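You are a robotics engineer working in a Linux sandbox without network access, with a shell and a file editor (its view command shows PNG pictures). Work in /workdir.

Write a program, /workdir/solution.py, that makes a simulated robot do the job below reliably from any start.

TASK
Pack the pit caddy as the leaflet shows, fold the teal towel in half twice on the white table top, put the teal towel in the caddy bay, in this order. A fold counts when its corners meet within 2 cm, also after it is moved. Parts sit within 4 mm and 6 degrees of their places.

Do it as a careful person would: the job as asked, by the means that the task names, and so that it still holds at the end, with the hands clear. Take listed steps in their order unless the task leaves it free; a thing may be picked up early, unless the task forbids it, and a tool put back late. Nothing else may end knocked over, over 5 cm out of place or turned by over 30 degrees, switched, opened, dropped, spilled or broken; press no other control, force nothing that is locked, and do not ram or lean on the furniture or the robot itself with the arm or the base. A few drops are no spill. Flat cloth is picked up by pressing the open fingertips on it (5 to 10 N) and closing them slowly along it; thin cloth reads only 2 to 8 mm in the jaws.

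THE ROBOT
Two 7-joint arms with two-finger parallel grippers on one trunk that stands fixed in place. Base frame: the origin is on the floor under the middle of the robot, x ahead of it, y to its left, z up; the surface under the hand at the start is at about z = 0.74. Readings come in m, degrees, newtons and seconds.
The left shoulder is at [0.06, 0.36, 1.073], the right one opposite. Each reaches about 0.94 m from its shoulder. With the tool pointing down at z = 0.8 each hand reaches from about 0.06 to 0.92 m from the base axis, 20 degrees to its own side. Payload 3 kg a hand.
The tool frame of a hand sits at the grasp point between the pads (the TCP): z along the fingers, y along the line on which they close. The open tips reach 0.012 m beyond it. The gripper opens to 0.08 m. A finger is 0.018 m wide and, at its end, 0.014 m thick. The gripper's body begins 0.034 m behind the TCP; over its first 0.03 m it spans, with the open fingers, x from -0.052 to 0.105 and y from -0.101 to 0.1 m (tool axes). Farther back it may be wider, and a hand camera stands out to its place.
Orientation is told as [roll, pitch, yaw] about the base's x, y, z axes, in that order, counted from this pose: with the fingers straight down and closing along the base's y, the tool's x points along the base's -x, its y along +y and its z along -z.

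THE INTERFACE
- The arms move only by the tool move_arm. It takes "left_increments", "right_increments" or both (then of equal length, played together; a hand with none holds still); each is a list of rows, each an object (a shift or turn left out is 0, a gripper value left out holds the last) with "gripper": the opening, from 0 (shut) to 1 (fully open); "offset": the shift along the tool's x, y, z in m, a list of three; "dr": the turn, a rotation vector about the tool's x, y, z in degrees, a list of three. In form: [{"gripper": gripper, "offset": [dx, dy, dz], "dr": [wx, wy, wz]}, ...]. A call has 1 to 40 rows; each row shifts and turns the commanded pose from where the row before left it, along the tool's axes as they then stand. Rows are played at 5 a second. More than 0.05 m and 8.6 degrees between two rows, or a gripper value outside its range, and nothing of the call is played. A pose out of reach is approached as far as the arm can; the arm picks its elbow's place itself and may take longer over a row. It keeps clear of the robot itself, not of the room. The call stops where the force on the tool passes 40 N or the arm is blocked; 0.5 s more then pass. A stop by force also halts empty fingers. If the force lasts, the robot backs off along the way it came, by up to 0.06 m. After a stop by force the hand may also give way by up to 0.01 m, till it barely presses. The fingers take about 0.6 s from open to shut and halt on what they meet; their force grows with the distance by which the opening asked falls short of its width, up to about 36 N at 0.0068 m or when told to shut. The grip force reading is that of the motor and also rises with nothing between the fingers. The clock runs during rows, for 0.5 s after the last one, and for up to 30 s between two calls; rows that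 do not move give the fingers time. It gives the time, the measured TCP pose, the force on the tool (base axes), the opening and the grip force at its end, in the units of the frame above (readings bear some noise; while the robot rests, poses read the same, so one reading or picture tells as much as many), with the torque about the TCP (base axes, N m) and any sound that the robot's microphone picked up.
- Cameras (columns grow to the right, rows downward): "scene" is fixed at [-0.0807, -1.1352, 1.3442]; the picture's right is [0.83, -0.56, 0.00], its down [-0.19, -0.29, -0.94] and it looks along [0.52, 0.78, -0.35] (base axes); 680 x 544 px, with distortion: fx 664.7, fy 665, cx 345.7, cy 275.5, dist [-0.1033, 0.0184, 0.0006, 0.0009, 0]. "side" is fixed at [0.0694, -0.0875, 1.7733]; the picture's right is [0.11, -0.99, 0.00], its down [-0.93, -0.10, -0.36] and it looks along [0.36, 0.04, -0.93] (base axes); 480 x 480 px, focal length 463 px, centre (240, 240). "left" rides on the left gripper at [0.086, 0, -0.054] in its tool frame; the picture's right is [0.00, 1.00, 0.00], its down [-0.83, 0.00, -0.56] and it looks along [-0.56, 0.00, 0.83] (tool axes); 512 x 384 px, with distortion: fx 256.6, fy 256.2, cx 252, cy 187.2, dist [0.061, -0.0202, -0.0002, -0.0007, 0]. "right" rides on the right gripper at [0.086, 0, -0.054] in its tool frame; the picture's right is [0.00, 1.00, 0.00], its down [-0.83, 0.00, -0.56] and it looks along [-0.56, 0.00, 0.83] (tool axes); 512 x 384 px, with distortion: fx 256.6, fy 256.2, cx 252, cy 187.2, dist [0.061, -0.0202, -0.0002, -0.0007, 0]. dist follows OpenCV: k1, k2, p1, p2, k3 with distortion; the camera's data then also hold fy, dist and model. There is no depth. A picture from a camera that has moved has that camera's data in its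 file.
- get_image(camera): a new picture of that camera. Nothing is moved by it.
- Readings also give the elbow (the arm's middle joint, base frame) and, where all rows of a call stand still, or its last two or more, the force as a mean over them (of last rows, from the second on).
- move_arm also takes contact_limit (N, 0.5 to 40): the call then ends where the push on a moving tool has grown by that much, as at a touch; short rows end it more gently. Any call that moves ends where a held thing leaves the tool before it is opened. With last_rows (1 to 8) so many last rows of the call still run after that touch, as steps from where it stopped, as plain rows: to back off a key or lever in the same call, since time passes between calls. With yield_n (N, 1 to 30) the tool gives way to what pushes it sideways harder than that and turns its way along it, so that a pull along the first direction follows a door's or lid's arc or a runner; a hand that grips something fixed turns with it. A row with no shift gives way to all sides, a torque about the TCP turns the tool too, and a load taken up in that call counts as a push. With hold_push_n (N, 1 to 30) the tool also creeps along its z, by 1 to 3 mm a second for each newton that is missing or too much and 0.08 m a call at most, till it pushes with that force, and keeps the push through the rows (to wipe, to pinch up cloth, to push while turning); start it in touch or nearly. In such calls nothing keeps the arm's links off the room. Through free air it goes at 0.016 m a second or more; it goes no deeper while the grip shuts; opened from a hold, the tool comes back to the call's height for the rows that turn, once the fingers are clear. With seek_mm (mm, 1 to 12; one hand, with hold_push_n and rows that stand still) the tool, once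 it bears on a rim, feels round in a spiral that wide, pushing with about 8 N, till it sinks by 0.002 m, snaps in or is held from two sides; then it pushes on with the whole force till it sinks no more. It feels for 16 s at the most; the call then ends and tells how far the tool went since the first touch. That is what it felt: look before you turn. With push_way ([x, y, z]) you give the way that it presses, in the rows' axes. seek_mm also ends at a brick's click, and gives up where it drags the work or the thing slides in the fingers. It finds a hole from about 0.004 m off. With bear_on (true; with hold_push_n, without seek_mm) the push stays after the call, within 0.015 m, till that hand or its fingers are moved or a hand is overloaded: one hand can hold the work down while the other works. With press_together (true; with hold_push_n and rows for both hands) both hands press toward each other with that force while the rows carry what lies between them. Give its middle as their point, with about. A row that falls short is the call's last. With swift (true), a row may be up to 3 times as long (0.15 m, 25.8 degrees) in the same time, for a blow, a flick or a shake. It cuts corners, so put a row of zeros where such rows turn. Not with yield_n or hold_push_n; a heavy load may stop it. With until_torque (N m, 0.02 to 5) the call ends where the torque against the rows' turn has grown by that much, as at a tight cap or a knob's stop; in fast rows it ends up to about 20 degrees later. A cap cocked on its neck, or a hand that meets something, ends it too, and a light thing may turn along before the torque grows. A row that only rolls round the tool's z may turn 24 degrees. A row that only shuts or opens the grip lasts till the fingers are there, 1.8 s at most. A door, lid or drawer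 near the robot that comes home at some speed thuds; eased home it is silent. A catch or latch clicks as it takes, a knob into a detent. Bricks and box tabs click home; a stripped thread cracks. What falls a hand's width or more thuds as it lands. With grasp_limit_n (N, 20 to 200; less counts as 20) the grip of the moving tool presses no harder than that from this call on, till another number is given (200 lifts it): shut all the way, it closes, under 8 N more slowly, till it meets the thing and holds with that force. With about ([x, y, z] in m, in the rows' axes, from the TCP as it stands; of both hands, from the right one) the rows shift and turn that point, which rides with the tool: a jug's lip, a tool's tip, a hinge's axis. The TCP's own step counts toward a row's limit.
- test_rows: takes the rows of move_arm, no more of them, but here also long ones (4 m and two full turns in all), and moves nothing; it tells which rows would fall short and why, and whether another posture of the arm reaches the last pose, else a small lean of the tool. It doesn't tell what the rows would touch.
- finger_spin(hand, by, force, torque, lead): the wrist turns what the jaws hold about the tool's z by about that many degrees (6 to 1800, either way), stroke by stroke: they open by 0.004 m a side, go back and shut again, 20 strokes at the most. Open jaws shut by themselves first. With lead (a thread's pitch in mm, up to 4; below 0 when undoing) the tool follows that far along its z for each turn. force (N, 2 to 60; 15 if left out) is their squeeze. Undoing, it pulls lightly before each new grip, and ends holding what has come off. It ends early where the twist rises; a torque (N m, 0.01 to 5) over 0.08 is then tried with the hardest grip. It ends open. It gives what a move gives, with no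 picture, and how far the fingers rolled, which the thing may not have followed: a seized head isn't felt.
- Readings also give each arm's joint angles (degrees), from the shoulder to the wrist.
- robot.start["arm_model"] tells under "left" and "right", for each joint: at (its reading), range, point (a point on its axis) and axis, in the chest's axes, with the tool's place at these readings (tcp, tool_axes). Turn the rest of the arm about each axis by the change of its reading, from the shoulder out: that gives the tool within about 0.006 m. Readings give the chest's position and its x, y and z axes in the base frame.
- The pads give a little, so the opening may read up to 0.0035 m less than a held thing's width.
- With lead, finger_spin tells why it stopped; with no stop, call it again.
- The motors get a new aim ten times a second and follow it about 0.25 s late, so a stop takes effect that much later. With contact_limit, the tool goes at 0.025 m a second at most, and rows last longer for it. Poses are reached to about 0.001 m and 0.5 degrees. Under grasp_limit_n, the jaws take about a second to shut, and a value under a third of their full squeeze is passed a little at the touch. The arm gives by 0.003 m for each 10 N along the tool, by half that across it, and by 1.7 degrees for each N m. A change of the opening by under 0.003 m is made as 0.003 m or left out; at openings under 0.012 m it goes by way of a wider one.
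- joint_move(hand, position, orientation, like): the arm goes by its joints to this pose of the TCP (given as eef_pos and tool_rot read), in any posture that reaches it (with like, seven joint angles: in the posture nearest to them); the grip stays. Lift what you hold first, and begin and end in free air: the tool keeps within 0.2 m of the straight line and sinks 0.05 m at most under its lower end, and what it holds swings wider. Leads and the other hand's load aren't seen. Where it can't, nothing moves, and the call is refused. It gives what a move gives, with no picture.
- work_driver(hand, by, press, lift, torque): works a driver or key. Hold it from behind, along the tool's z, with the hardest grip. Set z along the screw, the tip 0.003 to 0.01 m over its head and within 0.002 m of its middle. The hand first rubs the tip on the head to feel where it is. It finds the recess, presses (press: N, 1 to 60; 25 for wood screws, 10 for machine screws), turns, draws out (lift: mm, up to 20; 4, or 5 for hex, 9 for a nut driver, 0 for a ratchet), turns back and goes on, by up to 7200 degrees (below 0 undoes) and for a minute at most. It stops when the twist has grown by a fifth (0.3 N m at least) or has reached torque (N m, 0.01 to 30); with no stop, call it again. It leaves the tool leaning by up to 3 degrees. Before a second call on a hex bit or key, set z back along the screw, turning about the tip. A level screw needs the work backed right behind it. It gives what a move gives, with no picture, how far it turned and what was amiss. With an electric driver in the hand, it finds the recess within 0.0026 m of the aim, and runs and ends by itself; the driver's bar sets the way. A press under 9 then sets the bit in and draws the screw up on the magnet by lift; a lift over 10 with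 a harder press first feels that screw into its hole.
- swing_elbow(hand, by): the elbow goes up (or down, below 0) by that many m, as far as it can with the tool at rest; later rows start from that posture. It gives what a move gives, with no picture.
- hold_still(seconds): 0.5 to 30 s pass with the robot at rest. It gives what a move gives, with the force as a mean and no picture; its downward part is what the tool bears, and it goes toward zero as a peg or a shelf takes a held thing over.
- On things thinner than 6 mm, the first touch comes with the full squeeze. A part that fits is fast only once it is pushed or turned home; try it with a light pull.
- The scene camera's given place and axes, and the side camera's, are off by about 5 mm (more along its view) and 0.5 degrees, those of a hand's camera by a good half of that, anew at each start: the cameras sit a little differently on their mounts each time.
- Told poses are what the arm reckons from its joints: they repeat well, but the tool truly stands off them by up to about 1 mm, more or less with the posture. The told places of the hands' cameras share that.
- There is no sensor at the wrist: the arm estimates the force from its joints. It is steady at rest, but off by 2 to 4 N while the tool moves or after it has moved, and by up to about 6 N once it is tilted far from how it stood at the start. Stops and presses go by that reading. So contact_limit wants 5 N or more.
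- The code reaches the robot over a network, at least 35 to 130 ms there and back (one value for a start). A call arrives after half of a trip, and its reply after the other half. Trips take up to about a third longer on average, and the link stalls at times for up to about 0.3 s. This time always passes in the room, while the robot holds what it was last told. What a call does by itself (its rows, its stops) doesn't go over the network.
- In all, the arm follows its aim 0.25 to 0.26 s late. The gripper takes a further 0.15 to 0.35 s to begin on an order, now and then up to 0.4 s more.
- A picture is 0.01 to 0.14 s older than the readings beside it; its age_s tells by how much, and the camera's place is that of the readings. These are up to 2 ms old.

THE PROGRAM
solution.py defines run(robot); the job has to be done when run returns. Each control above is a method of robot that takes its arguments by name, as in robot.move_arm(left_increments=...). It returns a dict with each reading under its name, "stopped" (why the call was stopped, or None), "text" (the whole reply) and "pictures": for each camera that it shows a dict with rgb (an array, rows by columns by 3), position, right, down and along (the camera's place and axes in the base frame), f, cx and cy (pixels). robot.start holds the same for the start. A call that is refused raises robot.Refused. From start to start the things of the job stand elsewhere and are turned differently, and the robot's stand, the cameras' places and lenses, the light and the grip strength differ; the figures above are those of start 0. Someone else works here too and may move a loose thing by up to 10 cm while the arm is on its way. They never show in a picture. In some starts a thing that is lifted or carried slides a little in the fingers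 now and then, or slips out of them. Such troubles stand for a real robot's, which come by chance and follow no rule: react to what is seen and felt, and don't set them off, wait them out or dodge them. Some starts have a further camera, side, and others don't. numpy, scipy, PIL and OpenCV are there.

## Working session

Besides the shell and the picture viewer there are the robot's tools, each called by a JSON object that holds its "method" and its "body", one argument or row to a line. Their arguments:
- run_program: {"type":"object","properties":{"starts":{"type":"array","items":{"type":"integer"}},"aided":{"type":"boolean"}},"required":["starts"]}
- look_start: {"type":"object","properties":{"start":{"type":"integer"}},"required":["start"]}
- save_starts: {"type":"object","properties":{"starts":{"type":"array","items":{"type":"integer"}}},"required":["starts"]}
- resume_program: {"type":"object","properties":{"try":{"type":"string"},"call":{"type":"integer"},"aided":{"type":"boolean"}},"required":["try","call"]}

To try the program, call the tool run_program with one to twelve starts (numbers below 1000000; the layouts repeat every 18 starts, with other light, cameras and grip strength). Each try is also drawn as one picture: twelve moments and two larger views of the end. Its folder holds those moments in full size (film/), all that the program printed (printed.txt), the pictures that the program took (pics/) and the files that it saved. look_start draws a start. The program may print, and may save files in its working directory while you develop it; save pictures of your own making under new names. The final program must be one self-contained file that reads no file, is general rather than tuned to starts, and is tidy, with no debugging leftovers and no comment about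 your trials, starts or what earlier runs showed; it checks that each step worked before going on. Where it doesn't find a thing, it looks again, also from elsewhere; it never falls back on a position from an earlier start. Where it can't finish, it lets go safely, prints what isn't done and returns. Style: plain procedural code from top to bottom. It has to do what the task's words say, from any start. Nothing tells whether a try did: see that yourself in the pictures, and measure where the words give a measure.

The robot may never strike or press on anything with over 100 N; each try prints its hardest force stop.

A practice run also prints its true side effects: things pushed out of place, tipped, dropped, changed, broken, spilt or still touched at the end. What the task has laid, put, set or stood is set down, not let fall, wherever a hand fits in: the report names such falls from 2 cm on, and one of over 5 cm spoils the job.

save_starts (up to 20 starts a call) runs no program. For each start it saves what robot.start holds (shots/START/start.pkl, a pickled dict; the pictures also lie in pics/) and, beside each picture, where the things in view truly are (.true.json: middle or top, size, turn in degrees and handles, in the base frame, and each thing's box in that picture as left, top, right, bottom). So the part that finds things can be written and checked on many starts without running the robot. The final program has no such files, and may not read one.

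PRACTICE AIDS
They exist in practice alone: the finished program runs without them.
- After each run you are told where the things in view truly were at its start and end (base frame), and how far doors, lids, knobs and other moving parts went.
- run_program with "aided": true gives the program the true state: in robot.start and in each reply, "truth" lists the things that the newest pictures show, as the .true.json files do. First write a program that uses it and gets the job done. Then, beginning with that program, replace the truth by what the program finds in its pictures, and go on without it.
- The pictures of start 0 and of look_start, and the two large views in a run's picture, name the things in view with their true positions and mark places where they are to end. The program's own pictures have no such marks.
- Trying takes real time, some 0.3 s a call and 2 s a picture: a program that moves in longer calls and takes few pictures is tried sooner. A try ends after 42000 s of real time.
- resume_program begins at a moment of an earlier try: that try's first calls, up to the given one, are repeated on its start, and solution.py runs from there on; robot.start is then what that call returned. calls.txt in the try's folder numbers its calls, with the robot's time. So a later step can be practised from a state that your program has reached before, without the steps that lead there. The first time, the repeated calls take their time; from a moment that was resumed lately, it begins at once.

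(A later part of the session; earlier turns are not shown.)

{"method": "run_program", "body": {
  "starts": [127,129,132,133,135,136,137,140,141,142,145,147],
  "aided": true
}}

```text
start 127: the program ran to its end; ended at 2632 s after 1668 calls; force stops 1, the hardest at 48 N; side effects: none; picture: runs/109_start127/film.png
truly, at the start (base frame, m): white dish wheel middle [0.515, -0.218, 0.752], turned -180.0 degrees; white dish wheel middle [0.469, -0.124, 0.752], turned 89.0 degrees; white dish wheel middle [0.521, -0.01, 0.752], turned -90.0 degrees; white dish wheel middle [0.652, -0.022, 0.752], turned -81.0 degrees; red oil bottle middle [0.382, -0.054, 0.784], turned -61.0 degrees; yellow oil bottle middle [0.382, -0.173, 0.784], turned -147.0 degrees; green oil bottle middle [0.448, 0.005, 0.784], turned -86.0 degrees; purple oil bottle middle [0.561, -0.124, 0.784], turned -164.0 degrees; short race pack middle [0.573, -0.071, 0.788], turned -86.0 degrees; short race pack middle [0.631, -0.129, 0.788], turned -75.0 degrees; teal towel middle [0.695, -0.261, 0.761], its own corners [[0.682, -0.237, 0.748], [0.612, -0.302, 0.741], [0.819, -0.304, 0.741], [0.729, -0.177, 0.741]], 24% lying open; white table top top [0.6, -0.25, 0.74], turned -90.0 degrees; caddy bay top [0.408, 0.18, 0.744], turned -90.0 degrees; leaflet middle [0.811, 0.11, 0.873], turned -89.0 degrees; pit caddy middle [0.46, 0.18, 0.799], turned -90.0 degrees; yellow club t-shirt middle [0.475, -0.608, 0.776], its own corners (two of the hem, then the upper outer ends) [[0.396, -0.607, 0.742], [0.468, -0.597, 0.742], [0.522, -0.7, 0.741], [0.42, -0.525, 0.741]], the middle of its top edge [0.556, -0.62, 0.745], 19% lying open
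truly, at the end (base frame, m): white dish wheel middle [0.551, 0.269, 0.756], turned -140.0 degrees; white dish wheel middle [0.551, 0.268, 0.831], turned -60.0 degrees; white dish wheel middle [0.551, 0.269, 0.806], turned -179.0 degrees; white dish wheel middle [0.551, 0.269, 0.781], turned 110.0 degrees; red oil bottle middle [0.525, 0.208, 0.788], turned -130.0 degrees; yellow oil bottle middle [0.577, 0.209, 0.788], turned 155.0 degrees; green oil bottle middle [0.526, 0.079, 0.788], turned -56.0 degrees; purple oil bottle middle [0.578, 0.079, 0.788], turned 167.0 degrees; short race pack middle [0.552, 0.164, 0.792], turned -90.0 degrees; short race pack middle [0.552, 0.123, 0.792], turned -89.0 degrees; teal towel middle [0.633, -0.199, 0.749], its own corners [[0.457, -0.215, 0.741], [0.516, -0.03, 0.744], [0.813, -0.269, 0.749], [0.811, -0.258, 0.741]], 47% lying open; white table top top [0.6, -0.25, 0.74], turned -90.0 degrees; caddy bay top [0.405, 0.179, 0.744], turned -90.0 degrees; yellow club t-shirt middle [0.475, -0.608, 0.776], its own corners (two of the hem, then the upper outer ends) [[0.396, -0.607, 0.742], [0.468, -0.597, 0.742], [0.522, -0.7, 0.741], [0.42, -0.525, 0.741]], the middle of its top edge [0.556, -0.62, 0.745], 19% lying open; pit caddy middle [0.457, 0.18, 0.799], turned -90.0 degrees
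Not done: the towel could not be folded neatly and put in the bay
calls 1668 looks 185 filled 10

start 129: the program ran to its end; ended at 2644 s after 1549 calls; force stops 4, the hardest at 62 N; side effects: none; picture: runs/109_start129/film.png
truly, at the start (base frame, m): white dish wheel middle [0.324, 0.259, 0.752], turned 71.0 degrees; white dish wheel middle [0.341, 0.036, 0.752], turned -105.0 degrees; white dish wheel middle [0.495, 0.265, 0.752], turned -89.0 degrees; white dish wheel middle [0.536, 0.076, 0.752], turned 88.0 degrees; red oil bottle middle [0.393, 0.187, 0.784], turned -41.0 degrees; yellow oil bottle middle [0.658, 0.223, 0.784], turned -70.0 degrees; green oil bottle middle [0.428, 0.277, 0.784], turned 68.0 degrees; purple oil bottle middle [0.583, 0.223, 0.784], turned -142.0 degrees; short race pack middle [0.647, 0.335, 0.788], turned -14.0 degrees; short race pack middle [0.46, 0.141, 0.788], turned -29.0 degrees; teal towel middle [0.721, 0.013, 0.76], its own corners [[0.698, 0.044, 0.741], [0.654, -0.048, 0.741], [0.838, -0.044, 0.741], [0.827, 0.133, 0.741]], 29% lying open; white table top top [0.6, 0.05, 0.74], turned -90.0 degrees; caddy bay top [0.408, 0.48, 0.744], turned -90.0 degrees; pit caddy middle [0.46, 0.48, 0.799], turned -90.0 degrees
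truly, at the end (base frame, m): white dish wheel middle [0.552, 0.57, 0.831], turned 102.0 degrees; white dish wheel middle [0.553, 0.571, 0.781], turned -145.0 degrees; white dish wheel middle [0.553, 0.57, 0.806], turned -112.0 degrees; white dish wheel middle [0.553, 0.571, 0.756], turned 109.0 degrees; red oil bottle middle [0.527, 0.51, 0.788], turned 21.0 degrees; yellow oil bottle middle [0.579, 0.51, 0.788], turned -132.0 degrees; green oil bottle middle [0.528, 0.38, 0.788], turned 98.0 degrees; purple oil bottle middle [0.579, 0.38, 0.788], turned -174.0 degrees; short race pack middle [0.553, 0.466, 0.792], turned -90.0 degrees; short race pack middle [0.553, 0.424, 0.792], turned -90.0 degrees; teal towel middle [0.449, 0.077, 0.745], its own corners [[0.347, -0.116, 0.741], [0.576, -0.112, 0.755], [0.57, 0.275, 0.741], [0.353, 0.265, 0.743]], 84% lying open; white table top top [0.6, 0.05, 0.74], turned -90.0 degrees; caddy bay top [0.407, 0.481, 0.744], turned -90.0 degrees; folded yellow club t-shirt middle [0.455, -0.585, 0.771], turned -89.0 degrees; folded yellow club t-shirt middle [0.465, -0.581, 0.75], turned -91.0 degrees; pit caddy middle [0.459, 0.482, 0.799], turned -90.0 degrees
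Not done: the towel could not be folded neatly and put in the bay
calls 1549 looks 201 filled 10

start 132: the program ran to its end; ended at 2656 s after 1518 calls; force stops 1, the hardest at 40 N; side effects: none; picture: runs/109_start132/film.png
truly, at the start (base frame, m): white dish wheel middle [0.278, 0.251, 0.752], turned -173.0 degrees; white dish wheel middle [0.381, 0.017, 0.752], turned -110.0 degrees; white dish wheel middle [0.485, 0.247, 0.752], turned -66.0 degrees; white dish wheel middle [0.587, 0.241, 0.752], turned 130.0 degrees; red oil bottle middle [0.556, 0.166, 0.784], turned -55.0 degrees; yellow oil bottle middle [0.313, 0.175, 0.784], turned -91.0 degrees; green oil bottle middle [0.271, 0.078, 0.784], turned -43.0 degrees; purple oil bottle middle [0.408, 0.255, 0.784], turned 175.0 degrees; short race pack middle [0.418, 0.138, 0.788], turned 116.0 degrees; short race pack middle [0.495, 0.117, 0.788], turned 79.0 degrees; teal towel middle [0.688, 0.024, 0.763], its own corners [[0.676, 0.066, 0.75], [0.6, -0.009, 0.741], [0.793, -0.041, 0.741], [0.768, 0.109, 0.749]], 22% lying open; white table top top [0.55, 0.0, 0.74], turned -90.0 degrees; caddy bay top [0.358, 0.43, 0.744], turned -90.0 degrees; pit caddy middle [0.41, 0.43, 0.799], turned -90.0 degrees; leaflet middle [0.759, 0.371, 0.873], turned -88.0 degrees
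truly, at the end (base frame, m): white dish wheel middle [0.505, 0.518, 0.781], turned 87.0 degrees; white dish wheel middle [0.505, 0.518, 0.756], turned -180.0 degrees; white dish wheel middle [0.504, 0.518, 0.831], turned -55.0 degrees; white dish wheel middle [0.505, 0.518, 0.806], turned 129.0 degrees; red oil bottle middle [0.478, 0.459, 0.788], turned 5.0 degrees; yellow oil bottle middle [0.53, 0.459, 0.788], turned -150.0 degrees; green oil bottle middle [0.478, 0.328, 0.788], turned -73.0 degrees; purple oil bottle middle [0.53, 0.328, 0.788], turned 144.0 degrees; short race pack middle [0.504, 0.415, 0.792], turned 90.0 degrees; short race pack middle [0.504, 0.372, 0.792], turned 91.0 degrees; teal towel middle [0.48, -0.121, 0.743], its own corners [[0.586, -0.332, 0.741], [0.687, -0.115, 0.741], [0.372, 0.086, 0.754], [0.271, -0.144, 0.741]], 91% lying open; white table top top [0.55, 0.0, 0.74], turned -90.0 degrees; caddy bay top [0.358, 0.43, 0.744], turned -90.0 degrees; pit caddy middle [0.41, 0.43, 0.799], turned -90.0 degrees; folded yellow club t-shirt middle [0.405, -0.635, 0.771], turned -89.0 degrees; yellow club t-shirt middle [0.425, -0.358, 0.776], its own corners (two of the hem, then the upper outer ends) [[0.346, -0.357, 0.742], [0.418, -0.347, 0.742], [0.472, -0.45, 0.741], [0.37, -0.275, 0.741]], the middle of its top edge [0.506, -0.37, 0.745], 19% lying open
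Not done: the towel could not be folded neatly and put in the bay
calls 1518 looks 205 filled 10

start 133: the program ran to its end; ended at 2720 s after 1589 calls; force stops 1, the hardest at 40 N; side effects: none; picture: runs/109_start133/film.png
truly, at the start (base frame, m): white dish wheel middle [0.388, -0.04, 0.752], turned -7.0 degrees; white dish wheel middle [0.509, 0.066, 0.752], turned -89.0 degrees; white dish wheel middle [0.515, 0.143, 0.752], turned -90.0 degrees; white dish wheel middle [0.645, 0.116, 0.752], turned -108.0 degrees; red oil bottle middle [0.329, 0.058, 0.784], turned -132.0 degrees; yellow oil bottle middle [0.411, 0.067, 0.784], turned -82.0 degrees; green oil bottle middle [0.318, -0.052, 0.784], turned 125.0 degrees; purple oil bottle middle [0.359, 0.16, 0.784], turned 107.0 degrees; short race pack middle [0.537, -0.004, 0.788], turned -1.0 degrees; short race pack middle [0.632, 0.033, 0.788], turned -63.0 degrees; teal towel middle [0.69, -0.136, 0.759], its own corners [[0.665, -0.106, 0.741], [0.63, -0.191, 0.741], [0.811, -0.177, 0.741], [0.748, -0.001, 0.741]], 27% lying open; white table top top [0.6, -0.1, 0.74], turned -90.0 degrees; caddy bay top [0.408, 0.33, 0.744], turned -90.0 degrees; leaflet middle [0.799, 0.327, 0.873], turned -89.0 degrees; pit caddy middle [0.46, 0.33, 0.799], turned -90.0 degrees; yellow club t-shirt middle [0.475, -0.458, 0.776], its own corners (two of the hem, then the upper outer ends) [[0.396, -0.458, 0.742], [0.467, -0.447, 0.742], [0.522, -0.55, 0.741], [0.42, -0.375, 0.741]], the middle of its top edge [0.556, -0.47, 0.745], 19% lying open
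truly, at the end (base frame, m): white dish wheel middle [0.555, 0.418, 0.756], turned -47.0 degrees; white dish wheel middle [0.554, 0.418, 0.806], turned 91.0 degrees; white dish wheel middle [0.555, 0.418, 0.781], turned 119.0 degrees; white dish wheel middle [0.554, 0.418, 0.831], turned 72.0 degrees; red oil bottle middle [0.528, 0.358, 0.788], turned 157.0 degrees; yellow oil bottle middle [0.581, 0.359, 0.788], turned -142.0 degrees; green oil bottle middle [0.528, 0.228, 0.788], turned 154.0 degrees; purple oil bottle middle [0.58, 0.228, 0.788], turned 74.0 degrees; short race pack middle [0.554, 0.273, 0.792], turned -90.0 degrees; short race pack middle [0.554, 0.314, 0.792], turned -90.0 degrees; teal towel middle [0.39, -0.051, 0.749], its own corners [[0.309, -0.127, 0.741], [0.326, -0.147, 0.75], [0.328, -0.147, 0.741], [0.326, -0.085, 0.741]], 24% lying open; white table top top [0.6, -0.1, 0.74], turned -90.0 degrees; caddy bay top [0.408, 0.331, 0.744], turned -90.0 degrees; yellow club t-shirt middle [0.475, -0.458, 0.776], its own corners (two of the hem, then the upper outer ends) [[0.396, -0.458, 0.742], [0.467, -0.447, 0.742], [0.522, -0.55, 0.741], [0.42, -0.375, 0.741]], the middle of its top edge [0.556, -0.47, 0.745], 19% lying open; pit caddy middle [0.46, 0.33, 0.799], turned -90.0 degrees; folded yellow club t-shirt middle [0.455, -0.735, 0.771], turned -89.0 degrees
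Not done: the towel could not be folded neatly and put in the bay
calls 1589 looks 210 filled 10

start 135: the program ran to its end; ended at 2609 s after 1514 calls; force stops 2, the hardest at 40 N; side effects: none; picture: runs/109_start135/film.png
truly, at the start (base frame, m): white dish wheel middle [0.271, 0.147, 0.752], turned -86.0 degrees; white dish wheel middle [0.394, 0.13, 0.752], turned -109.0 degrees; white dish wheel middle [0.595, 0.062, 0.752], turned -1.0 degrees; white dish wheel middle [0.485, 0.068, 0.752], turned -14.0 degrees; red oil bottle middle [0.324, 0.05, 0.784], turned 107.0 degrees; yellow oil bottle middle [0.343, -0.082, 0.784], turned -135.0 degrees; green oil bottle middle [0.599, 0.227, 0.784], turned -31.0 degrees; purple oil bottle middle [0.398, 0.052, 0.784], turned -70.0 degrees; short race pack middle [0.519, -0.044, 0.788], turned -52.0 degrees; short race pack middle [0.424, -0.026, 0.788], turned -128.0 degrees; teal towel middle [0.687, -0.143, 0.761], its own corners [[0.659, -0.113, 0.741], [0.605, -0.196, 0.743], [0.79, -0.18, 0.741], [0.752, -0.027, 0.754]], 25% lying open; white table top top [0.55, -0.1, 0.74], turned -90.0 degrees; caddy bay top [0.358, 0.33, 0.744], turned -90.0 degrees; pit caddy middle [0.41, 0.33, 0.799], turned -90.0 degrees; leaflet middle [0.736, 0.327, 0.873], turned -90.0 degrees; yellow club t-shirt middle [0.425, -0.458, 0.776], its own corners (two of the hem, then the upper outer ends) [[0.346, -0.458, 0.742], [0.417, -0.447, 0.742], [0.472, -0.55, 0.741], [0.37, -0.375, 0.741]], the middle of its top edge [0.506, -0.47, 0.745], 19% lying open
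truly, at the end (base frame, m): white dish wheel middle [0.504, 0.419, 0.831], turned -5.0 degrees; white dish wheel middle [0.504, 0.419, 0.806], turned 104.0 degrees; white dish wheel middle [0.504, 0.419, 0.781], turned 163.0 degrees; white dish wheel middle [0.503, 0.419, 0.756], turned -144.0 degrees; red oil bottle middle [0.478, 0.359, 0.788], turned -120.0 degrees; yellow oil bottle middle [0.53, 0.359, 0.788], turned 164.0 degrees; green oil bottle middle [0.479, 0.229, 0.788], turned 0.0 degrees; purple oil bottle middle [0.53, 0.229, 0.788], turned -100.0 degrees; short race pack middle [0.504, 0.273, 0.792], turned -90.0 degrees; short race pack middle [0.504, 0.315, 0.792], turned -90.0 degrees; teal towel middle [0.355, 0.333, 0.748], its own corners [[0.287, 0.24, 0.747], [0.284, 0.245, 0.745], [0.29, 0.239, 0.752], [0.29, 0.239, 0.748]], 26% lying open; white table top top [0.55, -0.1, 0.74], turned -90.0 degrees; caddy bay top [0.358, 0.331, 0.744], turned -90.0 degrees; yellow club t-shirt middle [0.426, -0.461, 0.775], its own corners (two of the hem, then the upper outer ends) [[0.346, -0.458, 0.742], [0.418, -0.447, 0.742], [0.472, -0.55, 0.741], [0.37, -0.375, 0.741]], the middle of its top edge [0.508, -0.472, 0.744], 19% lying open; pit caddy middle [0.41, 0.331, 0.799], turned -90.0 degrees; folded yellow club t-shirt middle [0.405, -0.735, 0.771], turned -89.0 degrees
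Not done: the towel could not be folded neatly and put in the bay
calls 1514 looks 194 filled 10

start 136: the program ran to its end; ended at 2628 s after 1442 calls; force stops 0; side effects: none; picture: runs/109_start136/film.png
truly, at the start (base frame, m): white dish wheel middle [0.326, 0.119, 0.752], turned -103.0 degrees; white dish wheel middle [0.442, -0.139, 0.752], turned 2.0 degrees; white dish wheel middle [0.556, -0.059, 0.752], turned -6.0 degrees; white dish wheel middle [0.638, 0.138, 0.752], turned -66.0 degrees; red oil bottle middle [0.482, -0.015, 0.784], turned 64.0 degrees; yellow oil bottle middle [0.456, 0.07, 0.784], turned 68.0 degrees; green oil bottle middle [0.485, 0.152, 0.784], turned -163.0 degrees; purple oil bottle middle [0.597, 0.039, 0.784], turned -42.0 degrees; short race pack middle [0.547, 0.119, 0.788], turned 170.0 degrees; short race pack middle [0.672, 0.048, 0.788], turned -74.0 degrees; teal towel middle [0.718, -0.099, 0.758], its own corners [[0.684, -0.073, 0.745], [0.609, -0.164, 0.741], [0.84, -0.164, 0.741], [0.76, -0.012, 0.743]], 29% lying open; white table top top [0.6, -0.1, 0.74], turned -90.0 degrees; caddy bay top [0.408, 0.33, 0.744], turned -90.0 degrees; pit caddy middle [0.46, 0.33, 0.799], turned -90.0 degrees; leaflet middle [0.794, 0.349, 0.873], turned -90.0 degrees
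truly, at the end (base frame, m): white dish wheel middle [0.552, 0.419, 0.756], turned -103.0 degrees; white dish wheel middle [0.552, 0.418, 0.781], turned 82.0 degrees; white dish wheel middle [0.552, 0.419, 0.831], turned -26.0 degrees; white dish wheel middle [0.552, 0.418, 0.806], turned 64.0 degrees; red oil bottle middle [0.526, 0.359, 0.788], turned -6.0 degrees; yellow oil bottle middle [0.579, 0.359, 0.788], turned 8.0 degrees; green oil bottle middle [0.527, 0.229, 0.788], turned -134.0 degrees; purple oil bottle middle [0.579, 0.229, 0.788], turned -71.0 degrees; short race pack middle [0.552, 0.315, 0.792], turned 90.0 degrees; short race pack middle [0.552, 0.273, 0.792], turned -90.0 degrees; teal towel middle [0.606, -0.091, 0.745], its own corners [[0.391, -0.092, 0.741], [0.514, 0.094, 0.741], [0.789, -0.079, 0.763], [0.663, -0.264, 0.746]], 81% lying open; white table top top [0.6, -0.1, 0.74], turned -90.0 degrees; caddy bay top [0.407, 0.33, 0.744], turned -90.0 degrees; yellow club t-shirt middle [0.475, -0.458, 0.776], its own corners (two of the hem, then the upper outer ends) [[0.396, -0.458, 0.742], [0.467, -0.447, 0.742], [0.522, -0.55, 0.741], [0.42, -0.375, 0.741]], the middle of its top edge [0.556, -0.47, 0.745], 19% lying open; pit caddy middle [0.459, 0.33, 0.799], turned -90.0 degrees; folded yellow club t-shirt middle [0.455, -0.735, 0.771], turned -89.0 degrees
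Not done: the towel could not be folded neatly and put in the bay
calls 1442 looks 174 filled 10

start 137: the program ran to its end; ended at 2618 s after 1607 calls; force stops 1, the hardest at 40 N; side effects: none; picture: runs/109_start137/film.png
truly, at the start (base frame, m): white dish wheel middle [0.384, 0.012, 0.752], turned 94.0 degrees; white dish wheel middle [0.437, 0.091, 0.752], turned -93.0 degrees; white dish wheel middle [0.514, 0.101, 0.752], turned -94.0 degrees; white dish wheel middle [0.604, 0.095, 0.752], turned -81.0 degrees; red oil bottle middle [0.31, 0.01, 0.784], turned -149.0 degrees; yellow oil bottle middle [0.504, -0.112, 0.784], turned 153.0 degrees; green oil bottle middle [0.474, 0.025, 0.784], turned -156.0 degrees; purple oil bottle middle [0.457, -0.034, 0.784], turned 149.0 degrees; short race pack middle [0.428, -0.099, 0.788], turned 48.0 degrees; short race pack middle [0.661, 0.0, 0.788], turned 100.0 degrees; teal towel middle [0.662, -0.182, 0.76], its own corners [[0.639, -0.18, 0.743], [0.604, -0.267, 0.741], [0.761, -0.153, 0.741], [0.641, -0.077, 0.741]], 23% lying open; white table top top [0.6, -0.15, 0.74], turned -90.0 degrees; caddy bay top [0.408, 0.28, 0.744], turned -90.0 degrees; pit caddy middle [0.46, 0.28, 0.799], turned -90.0 degrees; leaflet middle [0.794, 0.246, 0.873], turned -89.0 degrees; yellow club t-shirt middle [0.475, -0.508, 0.776], its own corners (two of the hem, then the upper outer ends) [[0.396, -0.507, 0.742], [0.468, -0.497, 0.742], [0.522, -0.6, 0.741], [0.42, -0.425, 0.741]], the middle of its top edge [0.556, -0.52, 0.745], 19% lying open
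truly, at the end (base frame, m): white dish wheel middle [0.554, 0.37, 0.806], turned -85.0 degrees; white dish wheel middle [0.555, 0.37, 0.831], turned 147.0 degrees; white dish wheel middle [0.555, 0.37, 0.756], turned 127.0 degrees; white dish wheel middle [0.554, 0.37, 0.781], turned 69.0 degrees; red oil bottle middle [0.528, 0.31, 0.788], turned 141.0 degrees; yellow oil bottle middle [0.58, 0.31, 0.788], turned 93.0 degrees; green oil bottle middle [0.529, 0.18, 0.788], turned -125.0 degrees; purple oil bottle middle [0.58, 0.179, 0.788], turned 111.0 degrees; short race pack middle [0.554, 0.224, 0.792], turned 91.0 degrees; short race pack middle [0.554, 0.266, 0.792], turned 90.0 degrees; teal towel middle [0.513, -0.291, 0.751], its own corners [[0.322, -0.254, 0.741], [0.35, -0.189, 0.753], [0.722, -0.227, 0.757], [0.649, -0.438, 0.741]], 60% lying open; white table top top [0.6, -0.15, 0.74], turned -90.0 degrees; caddy bay top [0.408, 0.281, 0.744], turned -90.0 degrees; yellow club t-shirt middle [0.475, -0.508, 0.776], its own corners (two of the hem, then the upper outer ends) [[0.396, -0.507, 0.742], [0.468, -0.497, 0.742], [0.522, -0.6, 0.741], [0.42, -0.425, 0.741]], the middle of its top edge [0.556, -0.52, 0.745], 19% lying open; pit caddy middle [0.46, 0.282, 0.799], turned -90.0 degrees; folded yellow club t-shirt middle [0.455, -0.785, 0.771], turned -89.0 degrees
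Not done: the towel could not be folded neatly and put in the bay
calls 1607 looks 231 filled 10

start 140: the program ran to its end; ended at 2626 s after 1415 calls; force stops 0; side effects: none; picture: runs/109_start140/film.png
truly, at the start (base frame, m): white dish wheel middle [0.386, 0.232, 0.752], turned -120.0 degrees; white dish wheel middle [0.473, 0.234, 0.752], turned -90.0 degrees; white dish wheel middle [0.562, 0.197, 0.752], turned 106.0 degrees; white dish wheel middle [0.671, 0.218, 0.752], turned -56.0 degrees; red oil bottle middle [0.379, 0.073, 0.784], turned 82.0 degrees; yellow oil bottle middle [0.438, 0.138, 0.784], turned -163.0 degrees; green oil bottle middle [0.46, 0.082, 0.784], turned 118.0 degrees; purple oil bottle middle [0.727, 0.096, 0.784], turned -166.0 degrees; short race pack middle [0.615, 0.082, 0.788], turned -80.0 degrees; short race pack middle [0.52, 0.119, 0.788], turned -37.0 degrees; teal towel middle [0.726, -0.033, 0.76], its own corners [[0.712, -0.007, 0.741], [0.659, -0.081, 0.741], [0.84, -0.085, 0.741], [0.816, 0.084, 0.742]], 26% lying open; white table top top [0.65, 0.0, 0.74], turned -90.0 degrees; caddy bay top [0.458, 0.43, 0.744], turned -90.0 degrees; pit caddy middle [0.51, 0.43, 0.799], turned -90.0 degrees; yellow club t-shirt middle [0.525, -0.358, 0.776], its own corners (two of the hem, then the upper outer ends) [[0.446, -0.357, 0.742], [0.518, -0.347, 0.742], [0.572, -0.45, 0.741], [0.47, -0.275, 0.741]], the middle of its top edge [0.606, -0.37, 0.745], 19% lying open
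truly, at the end (base frame, m): white dish wheel middle [0.599, 0.518, 0.806], turned -119.0 degrees; white dish wheel middle [0.598, 0.518, 0.831], turned -49.0 degrees; white dish wheel middle [0.599, 0.519, 0.756], turned -35.0 degrees; white dish wheel middle [0.599, 0.518, 0.781], turned 154.0 degrees; red oil bottle middle [0.573, 0.458, 0.788], turned 142.0 degrees; yellow oil bottle middle [0.625, 0.459, 0.788], turned 137.0 degrees; green oil bottle middle [0.574, 0.328, 0.788], turned 150.0 degrees; purple oil bottle middle [0.626, 0.329, 0.788], turned 164.0 degrees; short race pack middle [0.6, 0.373, 0.792], turned -90.0 degrees; short race pack middle [0.6, 0.415, 0.792], turned -89.0 degrees; teal towel middle [0.709, -0.022, 0.75], its own corners [[0.737, 0.146, 0.754], [0.708, 0.104, 0.743], [0.609, -0.203, 0.741], [0.721, -0.172, 0.776]], 40% lying open; white table top top [0.65, 0.0, 0.74], turned -90.0 degrees; caddy bay top [0.454, 0.43, 0.744], turned -90.0 degrees; folded yellow club t-shirt middle [0.505, -0.634, 0.771], turned -89.0 degrees; pit caddy middle [0.506, 0.43, 0.799], turned -90.0 degrees; yellow club t-shirt middle [0.525, -0.358, 0.776], its own corners (two of the hem, then the upper outer ends) [[0.446, -0.357, 0.742], [0.518, -0.347, 0.742], [0.572, -0.45, 0.741], [0.47, -0.275, 0.741]], the middle of its top edge [0.606, -0.37, 0.745], 19% lying open
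Not done: the towel could not be folded neatly and put in the bay
calls 1415 looks 183 filled 10

start 141: the program ran to its end; ended at 2650 s after 1586 calls; force stops 0; side effects: none; picture: runs/109_start141/film.png
truly, at the start (base frame, m): white dish wheel middle [0.349, 0.021, 0.752], turned -68.0 degrees; white dish wheel middle [0.391, 0.105, 0.752], turned -88.0 degrees; white dish wheel middle [0.47, 0.091, 0.752], turned -99.0 degrees; white dish wheel middle [0.645, -0.02, 0.752], turned -128.0 degrees; red oil bottle middle [0.37, -0.055, 0.784], turned 104.0 degrees; yellow oil bottle middle [0.457, 0.021, 0.784], turned -141.0 degrees; green oil bottle middle [0.541, 0.007, 0.784], turned 154.0 degrees; purple oil bottle middle [0.434, -0.086, 0.784], turned 13.0 degrees; short race pack middle [0.393, -0.154, 0.788], turned 75.0 degrees; short race pack middle [0.547, -0.099, 0.788], turned -170.0 degrees; teal towel middle [0.71, -0.162, 0.762], its own corners [[0.676, -0.138, 0.741], [0.622, -0.22, 0.745], [0.807, -0.205, 0.741], [0.765, -0.031, 0.744]], 26% lying open; white table top top [0.6, -0.15, 0.74], turned -90.0 degrees; caddy bay top [0.408, 0.28, 0.744], turned -90.0 degrees; pit caddy middle [0.46, 0.28, 0.799], turned -90.0 degrees; leaflet middle [0.732, 0.332, 0.873], turned -93.0 degrees; yellow club t-shirt middle [0.475, -0.508, 0.776], its own corners (two of the hem, then the upper outer ends) [[0.396, -0.507, 0.742], [0.468, -0.497, 0.742], [0.522, -0.6, 0.741], [0.42, -0.425, 0.741]], the middle of its top edge [0.556, -0.52, 0.745], 19% lying open
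truly, at the end (base frame, m): white dish wheel middle [0.553, 0.368, 0.756], turned 19.0 degrees; white dish wheel middle [0.553, 0.368, 0.806], turned 51.0 degrees; white dish wheel middle [0.553, 0.368, 0.781], turned 31.0 degrees; white dish wheel middle [0.554, 0.368, 0.831], turned 1.0 degrees; red oil bottle middle [0.527, 0.308, 0.788], turned 35.0 degrees; yellow oil bottle middle [0.58, 0.308, 0.788], turned 159.0 degrees; green oil bottle middle [0.527, 0.178, 0.788], turned -178.0 degrees; purple oil bottle middle [0.579, 0.178, 0.788], turned -18.0 degrees; short race pack middle [0.553, 0.223, 0.792], turned 90.0 degrees; short race pack middle [0.553, 0.264, 0.792], turned 90.0 degrees; teal towel middle [0.497, -0.137, 0.743], its own corners [[0.626, -0.299, 0.746], [0.619, -0.3, 0.745], [0.482, 0.071, 0.741], [0.489, 0.067, 0.749]], 50% lying open; white table top top [0.6, -0.15, 0.74], turned -90.0 degrees; caddy bay top [0.408, 0.28, 0.744], turned -90.0 degrees; yellow club t-shirt middle [0.475, -0.508, 0.776], its own corners (two of the hem, then the upper outer ends) [[0.396, -0.507, 0.742], [0.468, -0.497, 0.742], [0.522, -0.6, 0.741], [0.42, -0.425, 0.741]], the middle of its top edge [0.556, -0.52, 0.745], 19% lying open; pit caddy middle [0.46, 0.28, 0.799], turned -90.0 degrees; leaflet middle [0.732, 0.332, 0.873], turned -93.0 degrees
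Not done: the towel could not be folded neatly and put in the bay
calls 1586 looks 209 filled 10

start 142: the program ran to its end; ended at 2635 s after 1592 calls; force stops 0; side effects: none; picture: runs/109_start142/film.png
truly, at the start (base frame, m): white dish wheel middle [0.381, 0.165, 0.752], turned 51.0 degrees; white dish wheel middle [0.468, 0.181, 0.752], turned -97.0 degrees; white dish wheel middle [0.568, 0.177, 0.752], turned -163.0 degrees; white dish wheel middle [0.666, 0.168, 0.752], turned 26.0 degrees; red oil bottle middle [0.467, -0.007, 0.784], turned -176.0 degrees; yellow oil bottle middle [0.66, 0.095, 0.784], turned 17.0 degrees; green oil bottle middle [0.604, 0.009, 0.784], turned -75.0 degrees; purple oil bottle middle [0.413, -0.031, 0.784], turned -103.0 degrees; short race pack middle [0.44, 0.076, 0.788], turned 119.0 degrees; short race pack middle [0.525, 0.058, 0.788], turned 79.0 degrees; teal towel middle [0.783, -0.041, 0.767], its own corners [[0.753, 0.011, 0.741], [0.677, -0.084, 0.747], [0.868, -0.072, 0.741], [0.831, 0.07, 0.745]], 19% lying open; white table top top [0.65, -0.05, 0.74], turned -90.0 degrees; caddy bay top [0.458, 0.38, 0.744], turned -90.0 degrees; pit caddy middle [0.51, 0.38, 0.799], turned -90.0 degrees; leaflet middle [0.834, 0.378, 0.873], turned -89.0 degrees; yellow club t-shirt middle [0.525, -0.408, 0.776], its own corners (two of the hem, then the upper outer ends) [[0.446, -0.407, 0.742], [0.518, -0.397, 0.742], [0.572, -0.5, 0.741], [0.47, -0.325, 0.741]], the middle of its top edge [0.606, -0.42, 0.745], 19% lying open
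truly, at the end (base frame, m): white dish wheel middle [0.603, 0.469, 0.756], turned -3.0 degrees; white dish wheel middle [0.603, 0.468, 0.831], turned -106.0 degrees; white dish wheel middle [0.603, 0.468, 0.806], turned -41.0 degrees; white dish wheel middle [0.603, 0.469, 0.781], turned 172.0 degrees; red oil bottle middle [0.577, 0.409, 0.788], turned -115.0 degrees; yellow oil bottle middle [0.629, 0.409, 0.788], turned -43.0 degrees; green oil bottle middle [0.577, 0.278, 0.788], turned -46.0 degrees; purple oil bottle middle [0.629, 0.279, 0.788], turned -132.0 degrees; short race pack middle [0.604, 0.365, 0.792], turned 90.0 degrees; short race pack middle [0.604, 0.322, 0.792], turned 90.0 degrees; teal towel middle [0.484, -0.056, 0.744], its own corners [[0.603, -0.241, 0.741], [0.371, -0.233, 0.745], [0.358, 0.137, 0.747], [0.609, 0.125, 0.763]], 87% lying open; white table top top [0.65, -0.05, 0.74], turned -90.0 degrees; caddy bay top [0.457, 0.38, 0.744], turned -90.0 degrees; yellow club t-shirt middle [0.525, -0.408, 0.776], its own corners (two of the hem, then the upper outer ends) [[0.446, -0.407, 0.742], [0.518, -0.397, 0.742], [0.572, -0.5, 0.741], [0.47, -0.325, 0.741]], the middle of its top edge [0.606, -0.42, 0.745], 19% lying open; pit caddy middle [0.509, 0.38, 0.799], turned -90.0 degrees; folded yellow club t-shirt middle [0.505, -0.684, 0.771], turned -89.0 degrees
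Not done: the towel could not be folded neatly and put in the bay
calls 1592 looks 199 filled 10

start 145: the program ran to its end; ended at 2669 s after 1633 calls; force stops 1, the hardest at 40 N; side effects: none; picture: runs/109_start145/film.png
truly, at the start (base frame, m): white dish wheel middle [0.515, -0.218, 0.752], turned -180.0 degrees; white dish wheel middle [0.469, -0.124, 0.752], turned 89.0 degrees; white dish wheel middle [0.521, -0.01, 0.752], turned -90.0 degrees; white dish wheel middle [0.652, -0.022, 0.752], turned -81.0 degrees; red oil bottle middle [0.382, -0.054, 0.784], turned -61.0 degrees; yellow oil bottle middle [0.382, -0.173, 0.784], turned -147.0 degrees; green oil bottle middle [0.448, 0.004, 0.784], turned -86.0 degrees; purple oil bottle middle [0.561, -0.125, 0.784], turned -164.0 degrees; short race pack middle [0.573, -0.072, 0.788], turned -86.0 degrees; short race pack middle [0.631, -0.129, 0.788], turned -75.0 degrees; teal towel middle [0.695, -0.261, 0.761], its own corners [[0.682, -0.237, 0.748], [0.612, -0.302, 0.741], [0.818, -0.304, 0.741], [0.729, -0.178, 0.741]], 24% lying open; white table top top [0.6, -0.25, 0.74], turned -90.0 degrees; caddy bay top [0.408, 0.18, 0.744], turned -90.0 degrees; leaflet middle [0.811, 0.11, 0.873], turned -89.0 degrees; pit caddy middle [0.46, 0.18, 0.799], turned -90.0 degrees; yellow club t-shirt middle [0.475, -0.608, 0.776], its own corners (two of the hem, then the upper outer ends) [[0.396, -0.608, 0.742], [0.467, -0.597, 0.742], [0.522, -0.7, 0.741], [0.42, -0.525, 0.741]], the middle of its top edge [0.556, -0.62, 0.745], 19% lying open
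truly, at the end (base frame, m): white dish wheel middle [0.553, 0.269, 0.756], turned -140.0 degrees; white dish wheel middle [0.552, 0.268, 0.831], turned -89.0 degrees; white dish wheel middle [0.552, 0.268, 0.806], turned -179.0 degrees; white dish wheel middle [0.553, 0.269, 0.781], turned 96.0 degrees; red oil bottle middle [0.526, 0.208, 0.788], turned -127.0 degrees; yellow oil bottle middle [0.578, 0.208, 0.788], turned 153.0 degrees; green oil bottle middle [0.526, 0.078, 0.788], turned -57.0 degrees; purple oil bottle middle [0.579, 0.079, 0.788], turned 166.0 degrees; short race pack middle [0.552, 0.164, 0.792], turned -90.0 degrees; short race pack middle [0.552, 0.123, 0.792], turned -90.0 degrees; teal towel middle [0.64, -0.172, 0.749], its own corners [[0.634, 0.0, 0.764], [0.586, -0.135, 0.742], [0.753, -0.229, 0.755], [0.767, -0.288, 0.741]], 41% lying open; white table top top [0.6, -0.25, 0.74], turned -90.0 degrees; caddy bay top [0.406, 0.18, 0.744], turned -90.0 degrees; yellow club t-shirt middle [0.475, -0.608, 0.776], its own corners (two of the hem, then the upper outer ends) [[0.396, -0.608, 0.742], [0.467, -0.597, 0.742], [0.522, -0.7, 0.741], [0.42, -0.525, 0.741]], the middle of its top edge [0.556, -0.62, 0.745], 19% lying open; pit caddy middle [0.458, 0.18, 0.799], turned -90.0 degrees
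Not done: the towel could not be folded neatly and put in the bay
calls 1633 looks 197 filled 10

start 147: the program ran to its end; ended at 2621 s after 1406 calls; force stops 0; side effects: none; picture: runs/109_start147/film.png
truly, at the start (base frame, m): white dish wheel middle [0.324, 0.259, 0.752], turned 71.0 degrees; white dish wheel middle [0.341, 0.037, 0.752], turned -105.0 degrees; white dish wheel middle [0.495, 0.265, 0.752], turned -89.0 degrees; white dish wheel middle [0.536, 0.076, 0.752], turned 88.0 degrees; red oil bottle middle [0.393, 0.187, 0.784], turned -41.0 degrees; yellow oil bottle middle [0.658, 0.224, 0.784], turned -70.0 degrees; green oil bottle middle [0.428, 0.277, 0.784], turned 68.0 degrees; purple oil bottle middle [0.583, 0.224, 0.784], turned -142.0 degrees; short race pack middle [0.647, 0.335, 0.788], turned -14.0 degrees; short race pack middle [0.46, 0.142, 0.788], turned -29.0 degrees; teal towel middle [0.721, 0.014, 0.76], its own corners [[0.698, 0.044, 0.741], [0.654, -0.048, 0.741], [0.838, -0.044, 0.741], [0.827, 0.133, 0.741]], 29% lying open; white table top top [0.6, 0.05, 0.74], turned -90.0 degrees; caddy bay top [0.408, 0.48, 0.744], turned -90.0 degrees; pit caddy middle [0.46, 0.48, 0.799], turned -90.0 degrees; yellow club t-shirt middle [0.475, -0.308, 0.776], its own corners (two of the hem, then the upper outer ends) [[0.396, -0.307, 0.742], [0.468, -0.297, 0.742], [0.522, -0.4, 0.741], [0.42, -0.225, 0.741]], the middle of its top edge [0.556, -0.32, 0.745], 19% lying open
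truly, at the end (base frame, m): white dish wheel middle [0.551, 0.569, 0.831], turned -111.0 degrees; white dish wheel middle [0.551, 0.569, 0.781], turned -145.0 degrees; white dish wheel middle [0.551, 0.569, 0.806], turned -128.0 degrees; white dish wheel middle [0.551, 0.569, 0.756], turned -2.0 degrees; red oil bottle middle [0.525, 0.509, 0.788], turned 19.0 degrees; yellow oil bottle middle [0.577, 0.509, 0.788], turned -131.0 degrees; green oil bottle middle [0.526, 0.379, 0.788], turned 99.0 degrees; purple oil bottle middle [0.578, 0.379, 0.788], turned -172.0 degrees; short race pack middle [0.552, 0.465, 0.792], turned -90.0 degrees; short race pack middle [0.552, 0.423, 0.792], turned -90.0 degrees; teal towel middle [0.614, 0.051, 0.743], its own corners [[0.522, 0.236, 0.746], [0.519, 0.233, 0.745], [0.588, -0.152, 0.755], [0.589, -0.15, 0.742]], 51% lying open; white table top top [0.6, 0.05, 0.74], turned -90.0 degrees; caddy bay top [0.406, 0.48, 0.744], turned -90.0 degrees; folded yellow club t-shirt middle [0.455, -0.585, 0.771], turned -89.0 degrees; folded yellow club t-shirt middle [0.465, -0.58, 0.75], turned -91.0 degrees; pit caddy middle [0.458, 0.48, 0.799], turned -90.0 degrees
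Not done: the towel could not be folded neatly and put in the bay
calls 1406 looks 177 filled 10
```

```bash
cd /workdir; ls runs | tail -15; cat w/e7a.py; cat w/e7.py; cat build.sh; wc -l src/*.py
```

```text
108_start145
108_start146
108_start147
109_start127
109_start129
109_start132
109_start133
109_start135
109_start136
109_start137
109_start140
109_start141
109_start142
109_start145
109_start147


def press_height(robot, hand, pose):
    if go(robot, hand, at_height(state["aim"][hand], 0.034), raised(pose, 0.022), raised(pose, 0.009), step=0.03):
        return np.nan
    note(robot.move_arm(**{hand + "_increments": [{}] * 7}, hold_push_n=5), exact=[hand])
    first = state["pose"][hand][2], state["reply"].get(hand + "_force", [0, 0, 0])[2]
    note(robot.move_arm(**{hand + "_increments": [{}] * 3}, hold_push_n=5), exact=[hand])
    return np.r_[first[0] * 1000 - 752, first[1], state["pose"][hand][2] * 1000 - 752, state["reply"].get(hand + "_force", [0, 0, 0])[2],
                 state["pose"][hand][[0, 1, 3, 4, 5]], state["reply"].get(hand + "_torque", [0, 0, 0])[:2]]


def feel_corner(robot, tip, outward, depths=(0.055, 0.036, 0.021, 0.007)):
    plans, cloud = [], obstacles()
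    beside = tip + 0.035 * direction(heading(outward) + np.array([0, -70, 70]))
    spots = np.vstack([tip - np.outer(depths, outward), beside[np.minimum(room_at(beside), 0.04).argmax()]])
    for hand, side in product(HANDS, (0, 180, -90, 90)):
        poses = fingertips_down(spots, wrist_yaw(hand, tip, heading(outward) + side)[0], 0)
        load = effort({hand: poses})
        if load < 1.3 and length(tip - SHOULDERS[hand][:2]) > 0.34:
            cost = max(load, 0.5) + 0.6 * cramped(hand, tip) + 0.003 * (side % 180)
            plans.append((cost + 0.0005 * abs(poses[0, 5] - state["aim"][hand][5]), hand, poses))
    for _, hand, poses in sorted(plans, key=lambda plan: plan[0]):
        if free_hands(poses, cloud, 0, 0.004):
            make_way(robot, [hand])
            if in_reach(robot, {hand: [raised(poses[0], 0.16), *raised(poses, 0.003)]}):
                if hop(robot, {hand: raised(poses[0], 0.16)}, opening=0) or go(robot, hand, raised(poses[0], 0.022), step=0.03):
                    return None
                heights = [press_height(robot, hand, pose) for pose in poses]
                go(robot, hand, raised(state["aim"][hand], 0.16))
                return hand, heights
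    return None


def low_view(robot, tip, outward):
    plans, cloud = [], obstacles()
    for hand, pitch, askew in product(HANDS, (-35, -25, -12), (0, -25, 25)):
        way = direction(heading(-outward) + askew)
        pose = np.r_[tip + 0.005 * way, state["table"] + 0.042, 0, pitch, wrist_yaw(hand, tip, heading(way))[0]]
        pose[2] += max(state["table"] + 0.012 - hand_extent(pose, 0.08)[0][2], 0)
        load = effort({hand: pose[None]})
        if load < 1.1:
            plans.append((max(load, .6) + 0.02 * pitch + 0.006 * abs(askew), hand, pose))
    for _, hand, pose in sorted(plans, key=lambda plan: plan[0])[:8]:
        if free_hands([pose, raised(pose, 0.05), raised(pose, .14)], cloud, 0.08):
            make_way(robot, [hand])
            if in_reach(robot, {hand: [raised(pose, 0.14), pose]}):
                if hop(robot, {hand: raised(pose, 0.14)}, opening=0.08) or go(robot, hand, pose, step=0.03):
                    return None
                v = look(robot, hand)
                go(robot, hand, raised(pose, 0.14))
                return v
    return None

MOST_SECONDS = 2600
def safe(f, *a):
    try: return f(*a)
    except Unfinished: raise
    except Exception: log("EXC", _tb.format_exc()); return None
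def record(**k):
    with open("feel.pkl", "ab") as f: _pk.dump(dict(k, n=_D["n"], t=state["reply"]["t"], way=state["way"]), f)
def vid(v): return None if v is None else v.get("id")
_pm = pair_merit
def pair_merit(outline, a, b):
    m, c = _pm(outline, a, b), truth_corners()
    if c is None: return m
    (i, di), (j, dj) = ((length(c[:, :2] - p).argmin(), length(c[:, :2] - p).min()) for p in (a, b))
    return m * (4 if max(di, dj) < 0.025 and (i - j) % 2 else 1)
_co = corners_of
def corners_of(outline, views):
    cs, c = _co(outline, views), truth_corners()
    if c is not None:
        for k in cs: k["score"] = max(k["score"], .8) if length(c[:, :2] - k["tip"]).min() < 0.022 else k["score"] * .5
    return sorted(cs, key=lambda k: -k["score"])
_sm = smooth_towel
def smooth_towel(robot, views, outline):
    views, outline = _sm(robot, views, outline)
    if state["folds"] == 1 and loop_of(outline, state["way"], *STRIP):
        tips = rectangle_of(outline)[0]; sides = unit(np.roll(tips, -1, axis=0) - tips); before = truth_corners(); recs = []
        if before is not None and max(length(before[0] - before[1]), length(before[2] - before[3])) > 0.07 and not _ns(views, outline): return views, outline
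        for k in sorted(np.argsort(tips @ state["way"])[:2], key=lambda k: tips[k, 1]):
            out = unit(sides[k - 1] - sides[k])
            recs.append(dict(kind="strip", tip=tips[k], out=out, before=before, rough=roughness(views, outline, tips[k]), views=[vid(v) for v in views],
                             outline=outline, feel=safe(feel_corner, robot, tips[k], out)))
            log("FEEL", recs[-1]["feel"])
        views, outline = see_towel(robot)
        for r in recs: record(**r, after=truth_corners(), rough2=roughness(views, outline, r["tip"]), views2=[vid(v) for v in views], outline2=outline)
    return views, outline
_ns = neat_strip
def neat_strip(views, outline):
    c = truth_corners()
    if c is not None and max(length(c[0] - c[1]), length(c[2] - c[3])) < 0.034: return loop_of(outline, state["way"], *STRIP)
    return _ns(views, outline)
def stow_towel(robot):
    lined_up, felt = False, False
    for _ in range(6):
        view, outline = see_packet(robot)
        packet = outline is not None and loop_of(outline, state["way"], *PACKET, 0.020)
        if not packet: break
        if (np.abs(caddy_spots(outline) - BAY) < BAY_HALF + 0.002).all():
            record(kind="bay", rough=packet_roughness(robot, view, outline), after=truth_corners(), outline=outline, views=[vid(view)]); break
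        course = stow_course(caddy_spots(packet[0] - 0.02 * packet[1]), lined_up)
        if lined_up and not felt:
            felt = True
            tip, _o = packet_corner(outline); tips = rectangle_of(outline)[0]; sides = unit(np.roll(tips, -1, axis=0) - tips); k = length(tips - tip).argmin()
            out = unit(sides[k - 1] - sides[k])
            r = dict(kind="packet", tip=tip, out=out, before=truth_corners(), outline=outline, views=[vid(view)], rough=packet_roughness(robot, view, outline))
            r["feel"] = safe(feel_corner, robot, tip, out); log("FEEL", r["feel"])
            r["low"] = vid(safe(low_view, robot, tip, out))
            view, outline = see_packet(robot)
            if outline is None: break
            record(**r, after=truth_corners(), rough2=packet_roughness(robot, view, outline), views2=[vid(view)], outline2=outline)
        if draw_packet(robot, *packet, course, 0.012 if lined_up else 0.003):
            state["towel"], lined_up = state["aim"]["left"][:2] - 0.08 * state["way"], True
    log("STOWED", False, _D["g"])
    return False
#!/bin/bash
# ./build.sh [extra files...]  -> solution.py
cd /workdir && python3 w/lint.py && cat src/*.py "$@" > solution.py && python3 -c "import solution" && wc -l solution.py
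    80 src/a_base.py
   189 src/b_cam.py
   213 src/c_move.py
   100 src/d_world.py
   283 src/e_find.py
   131 src/f_survey.py
   406 src/g_pack.py
   295 src/h_towel_see.py
   405 src/i_towel.py
   350 src/j_fold.py
    18 src/y_run.py
  2470 total
```

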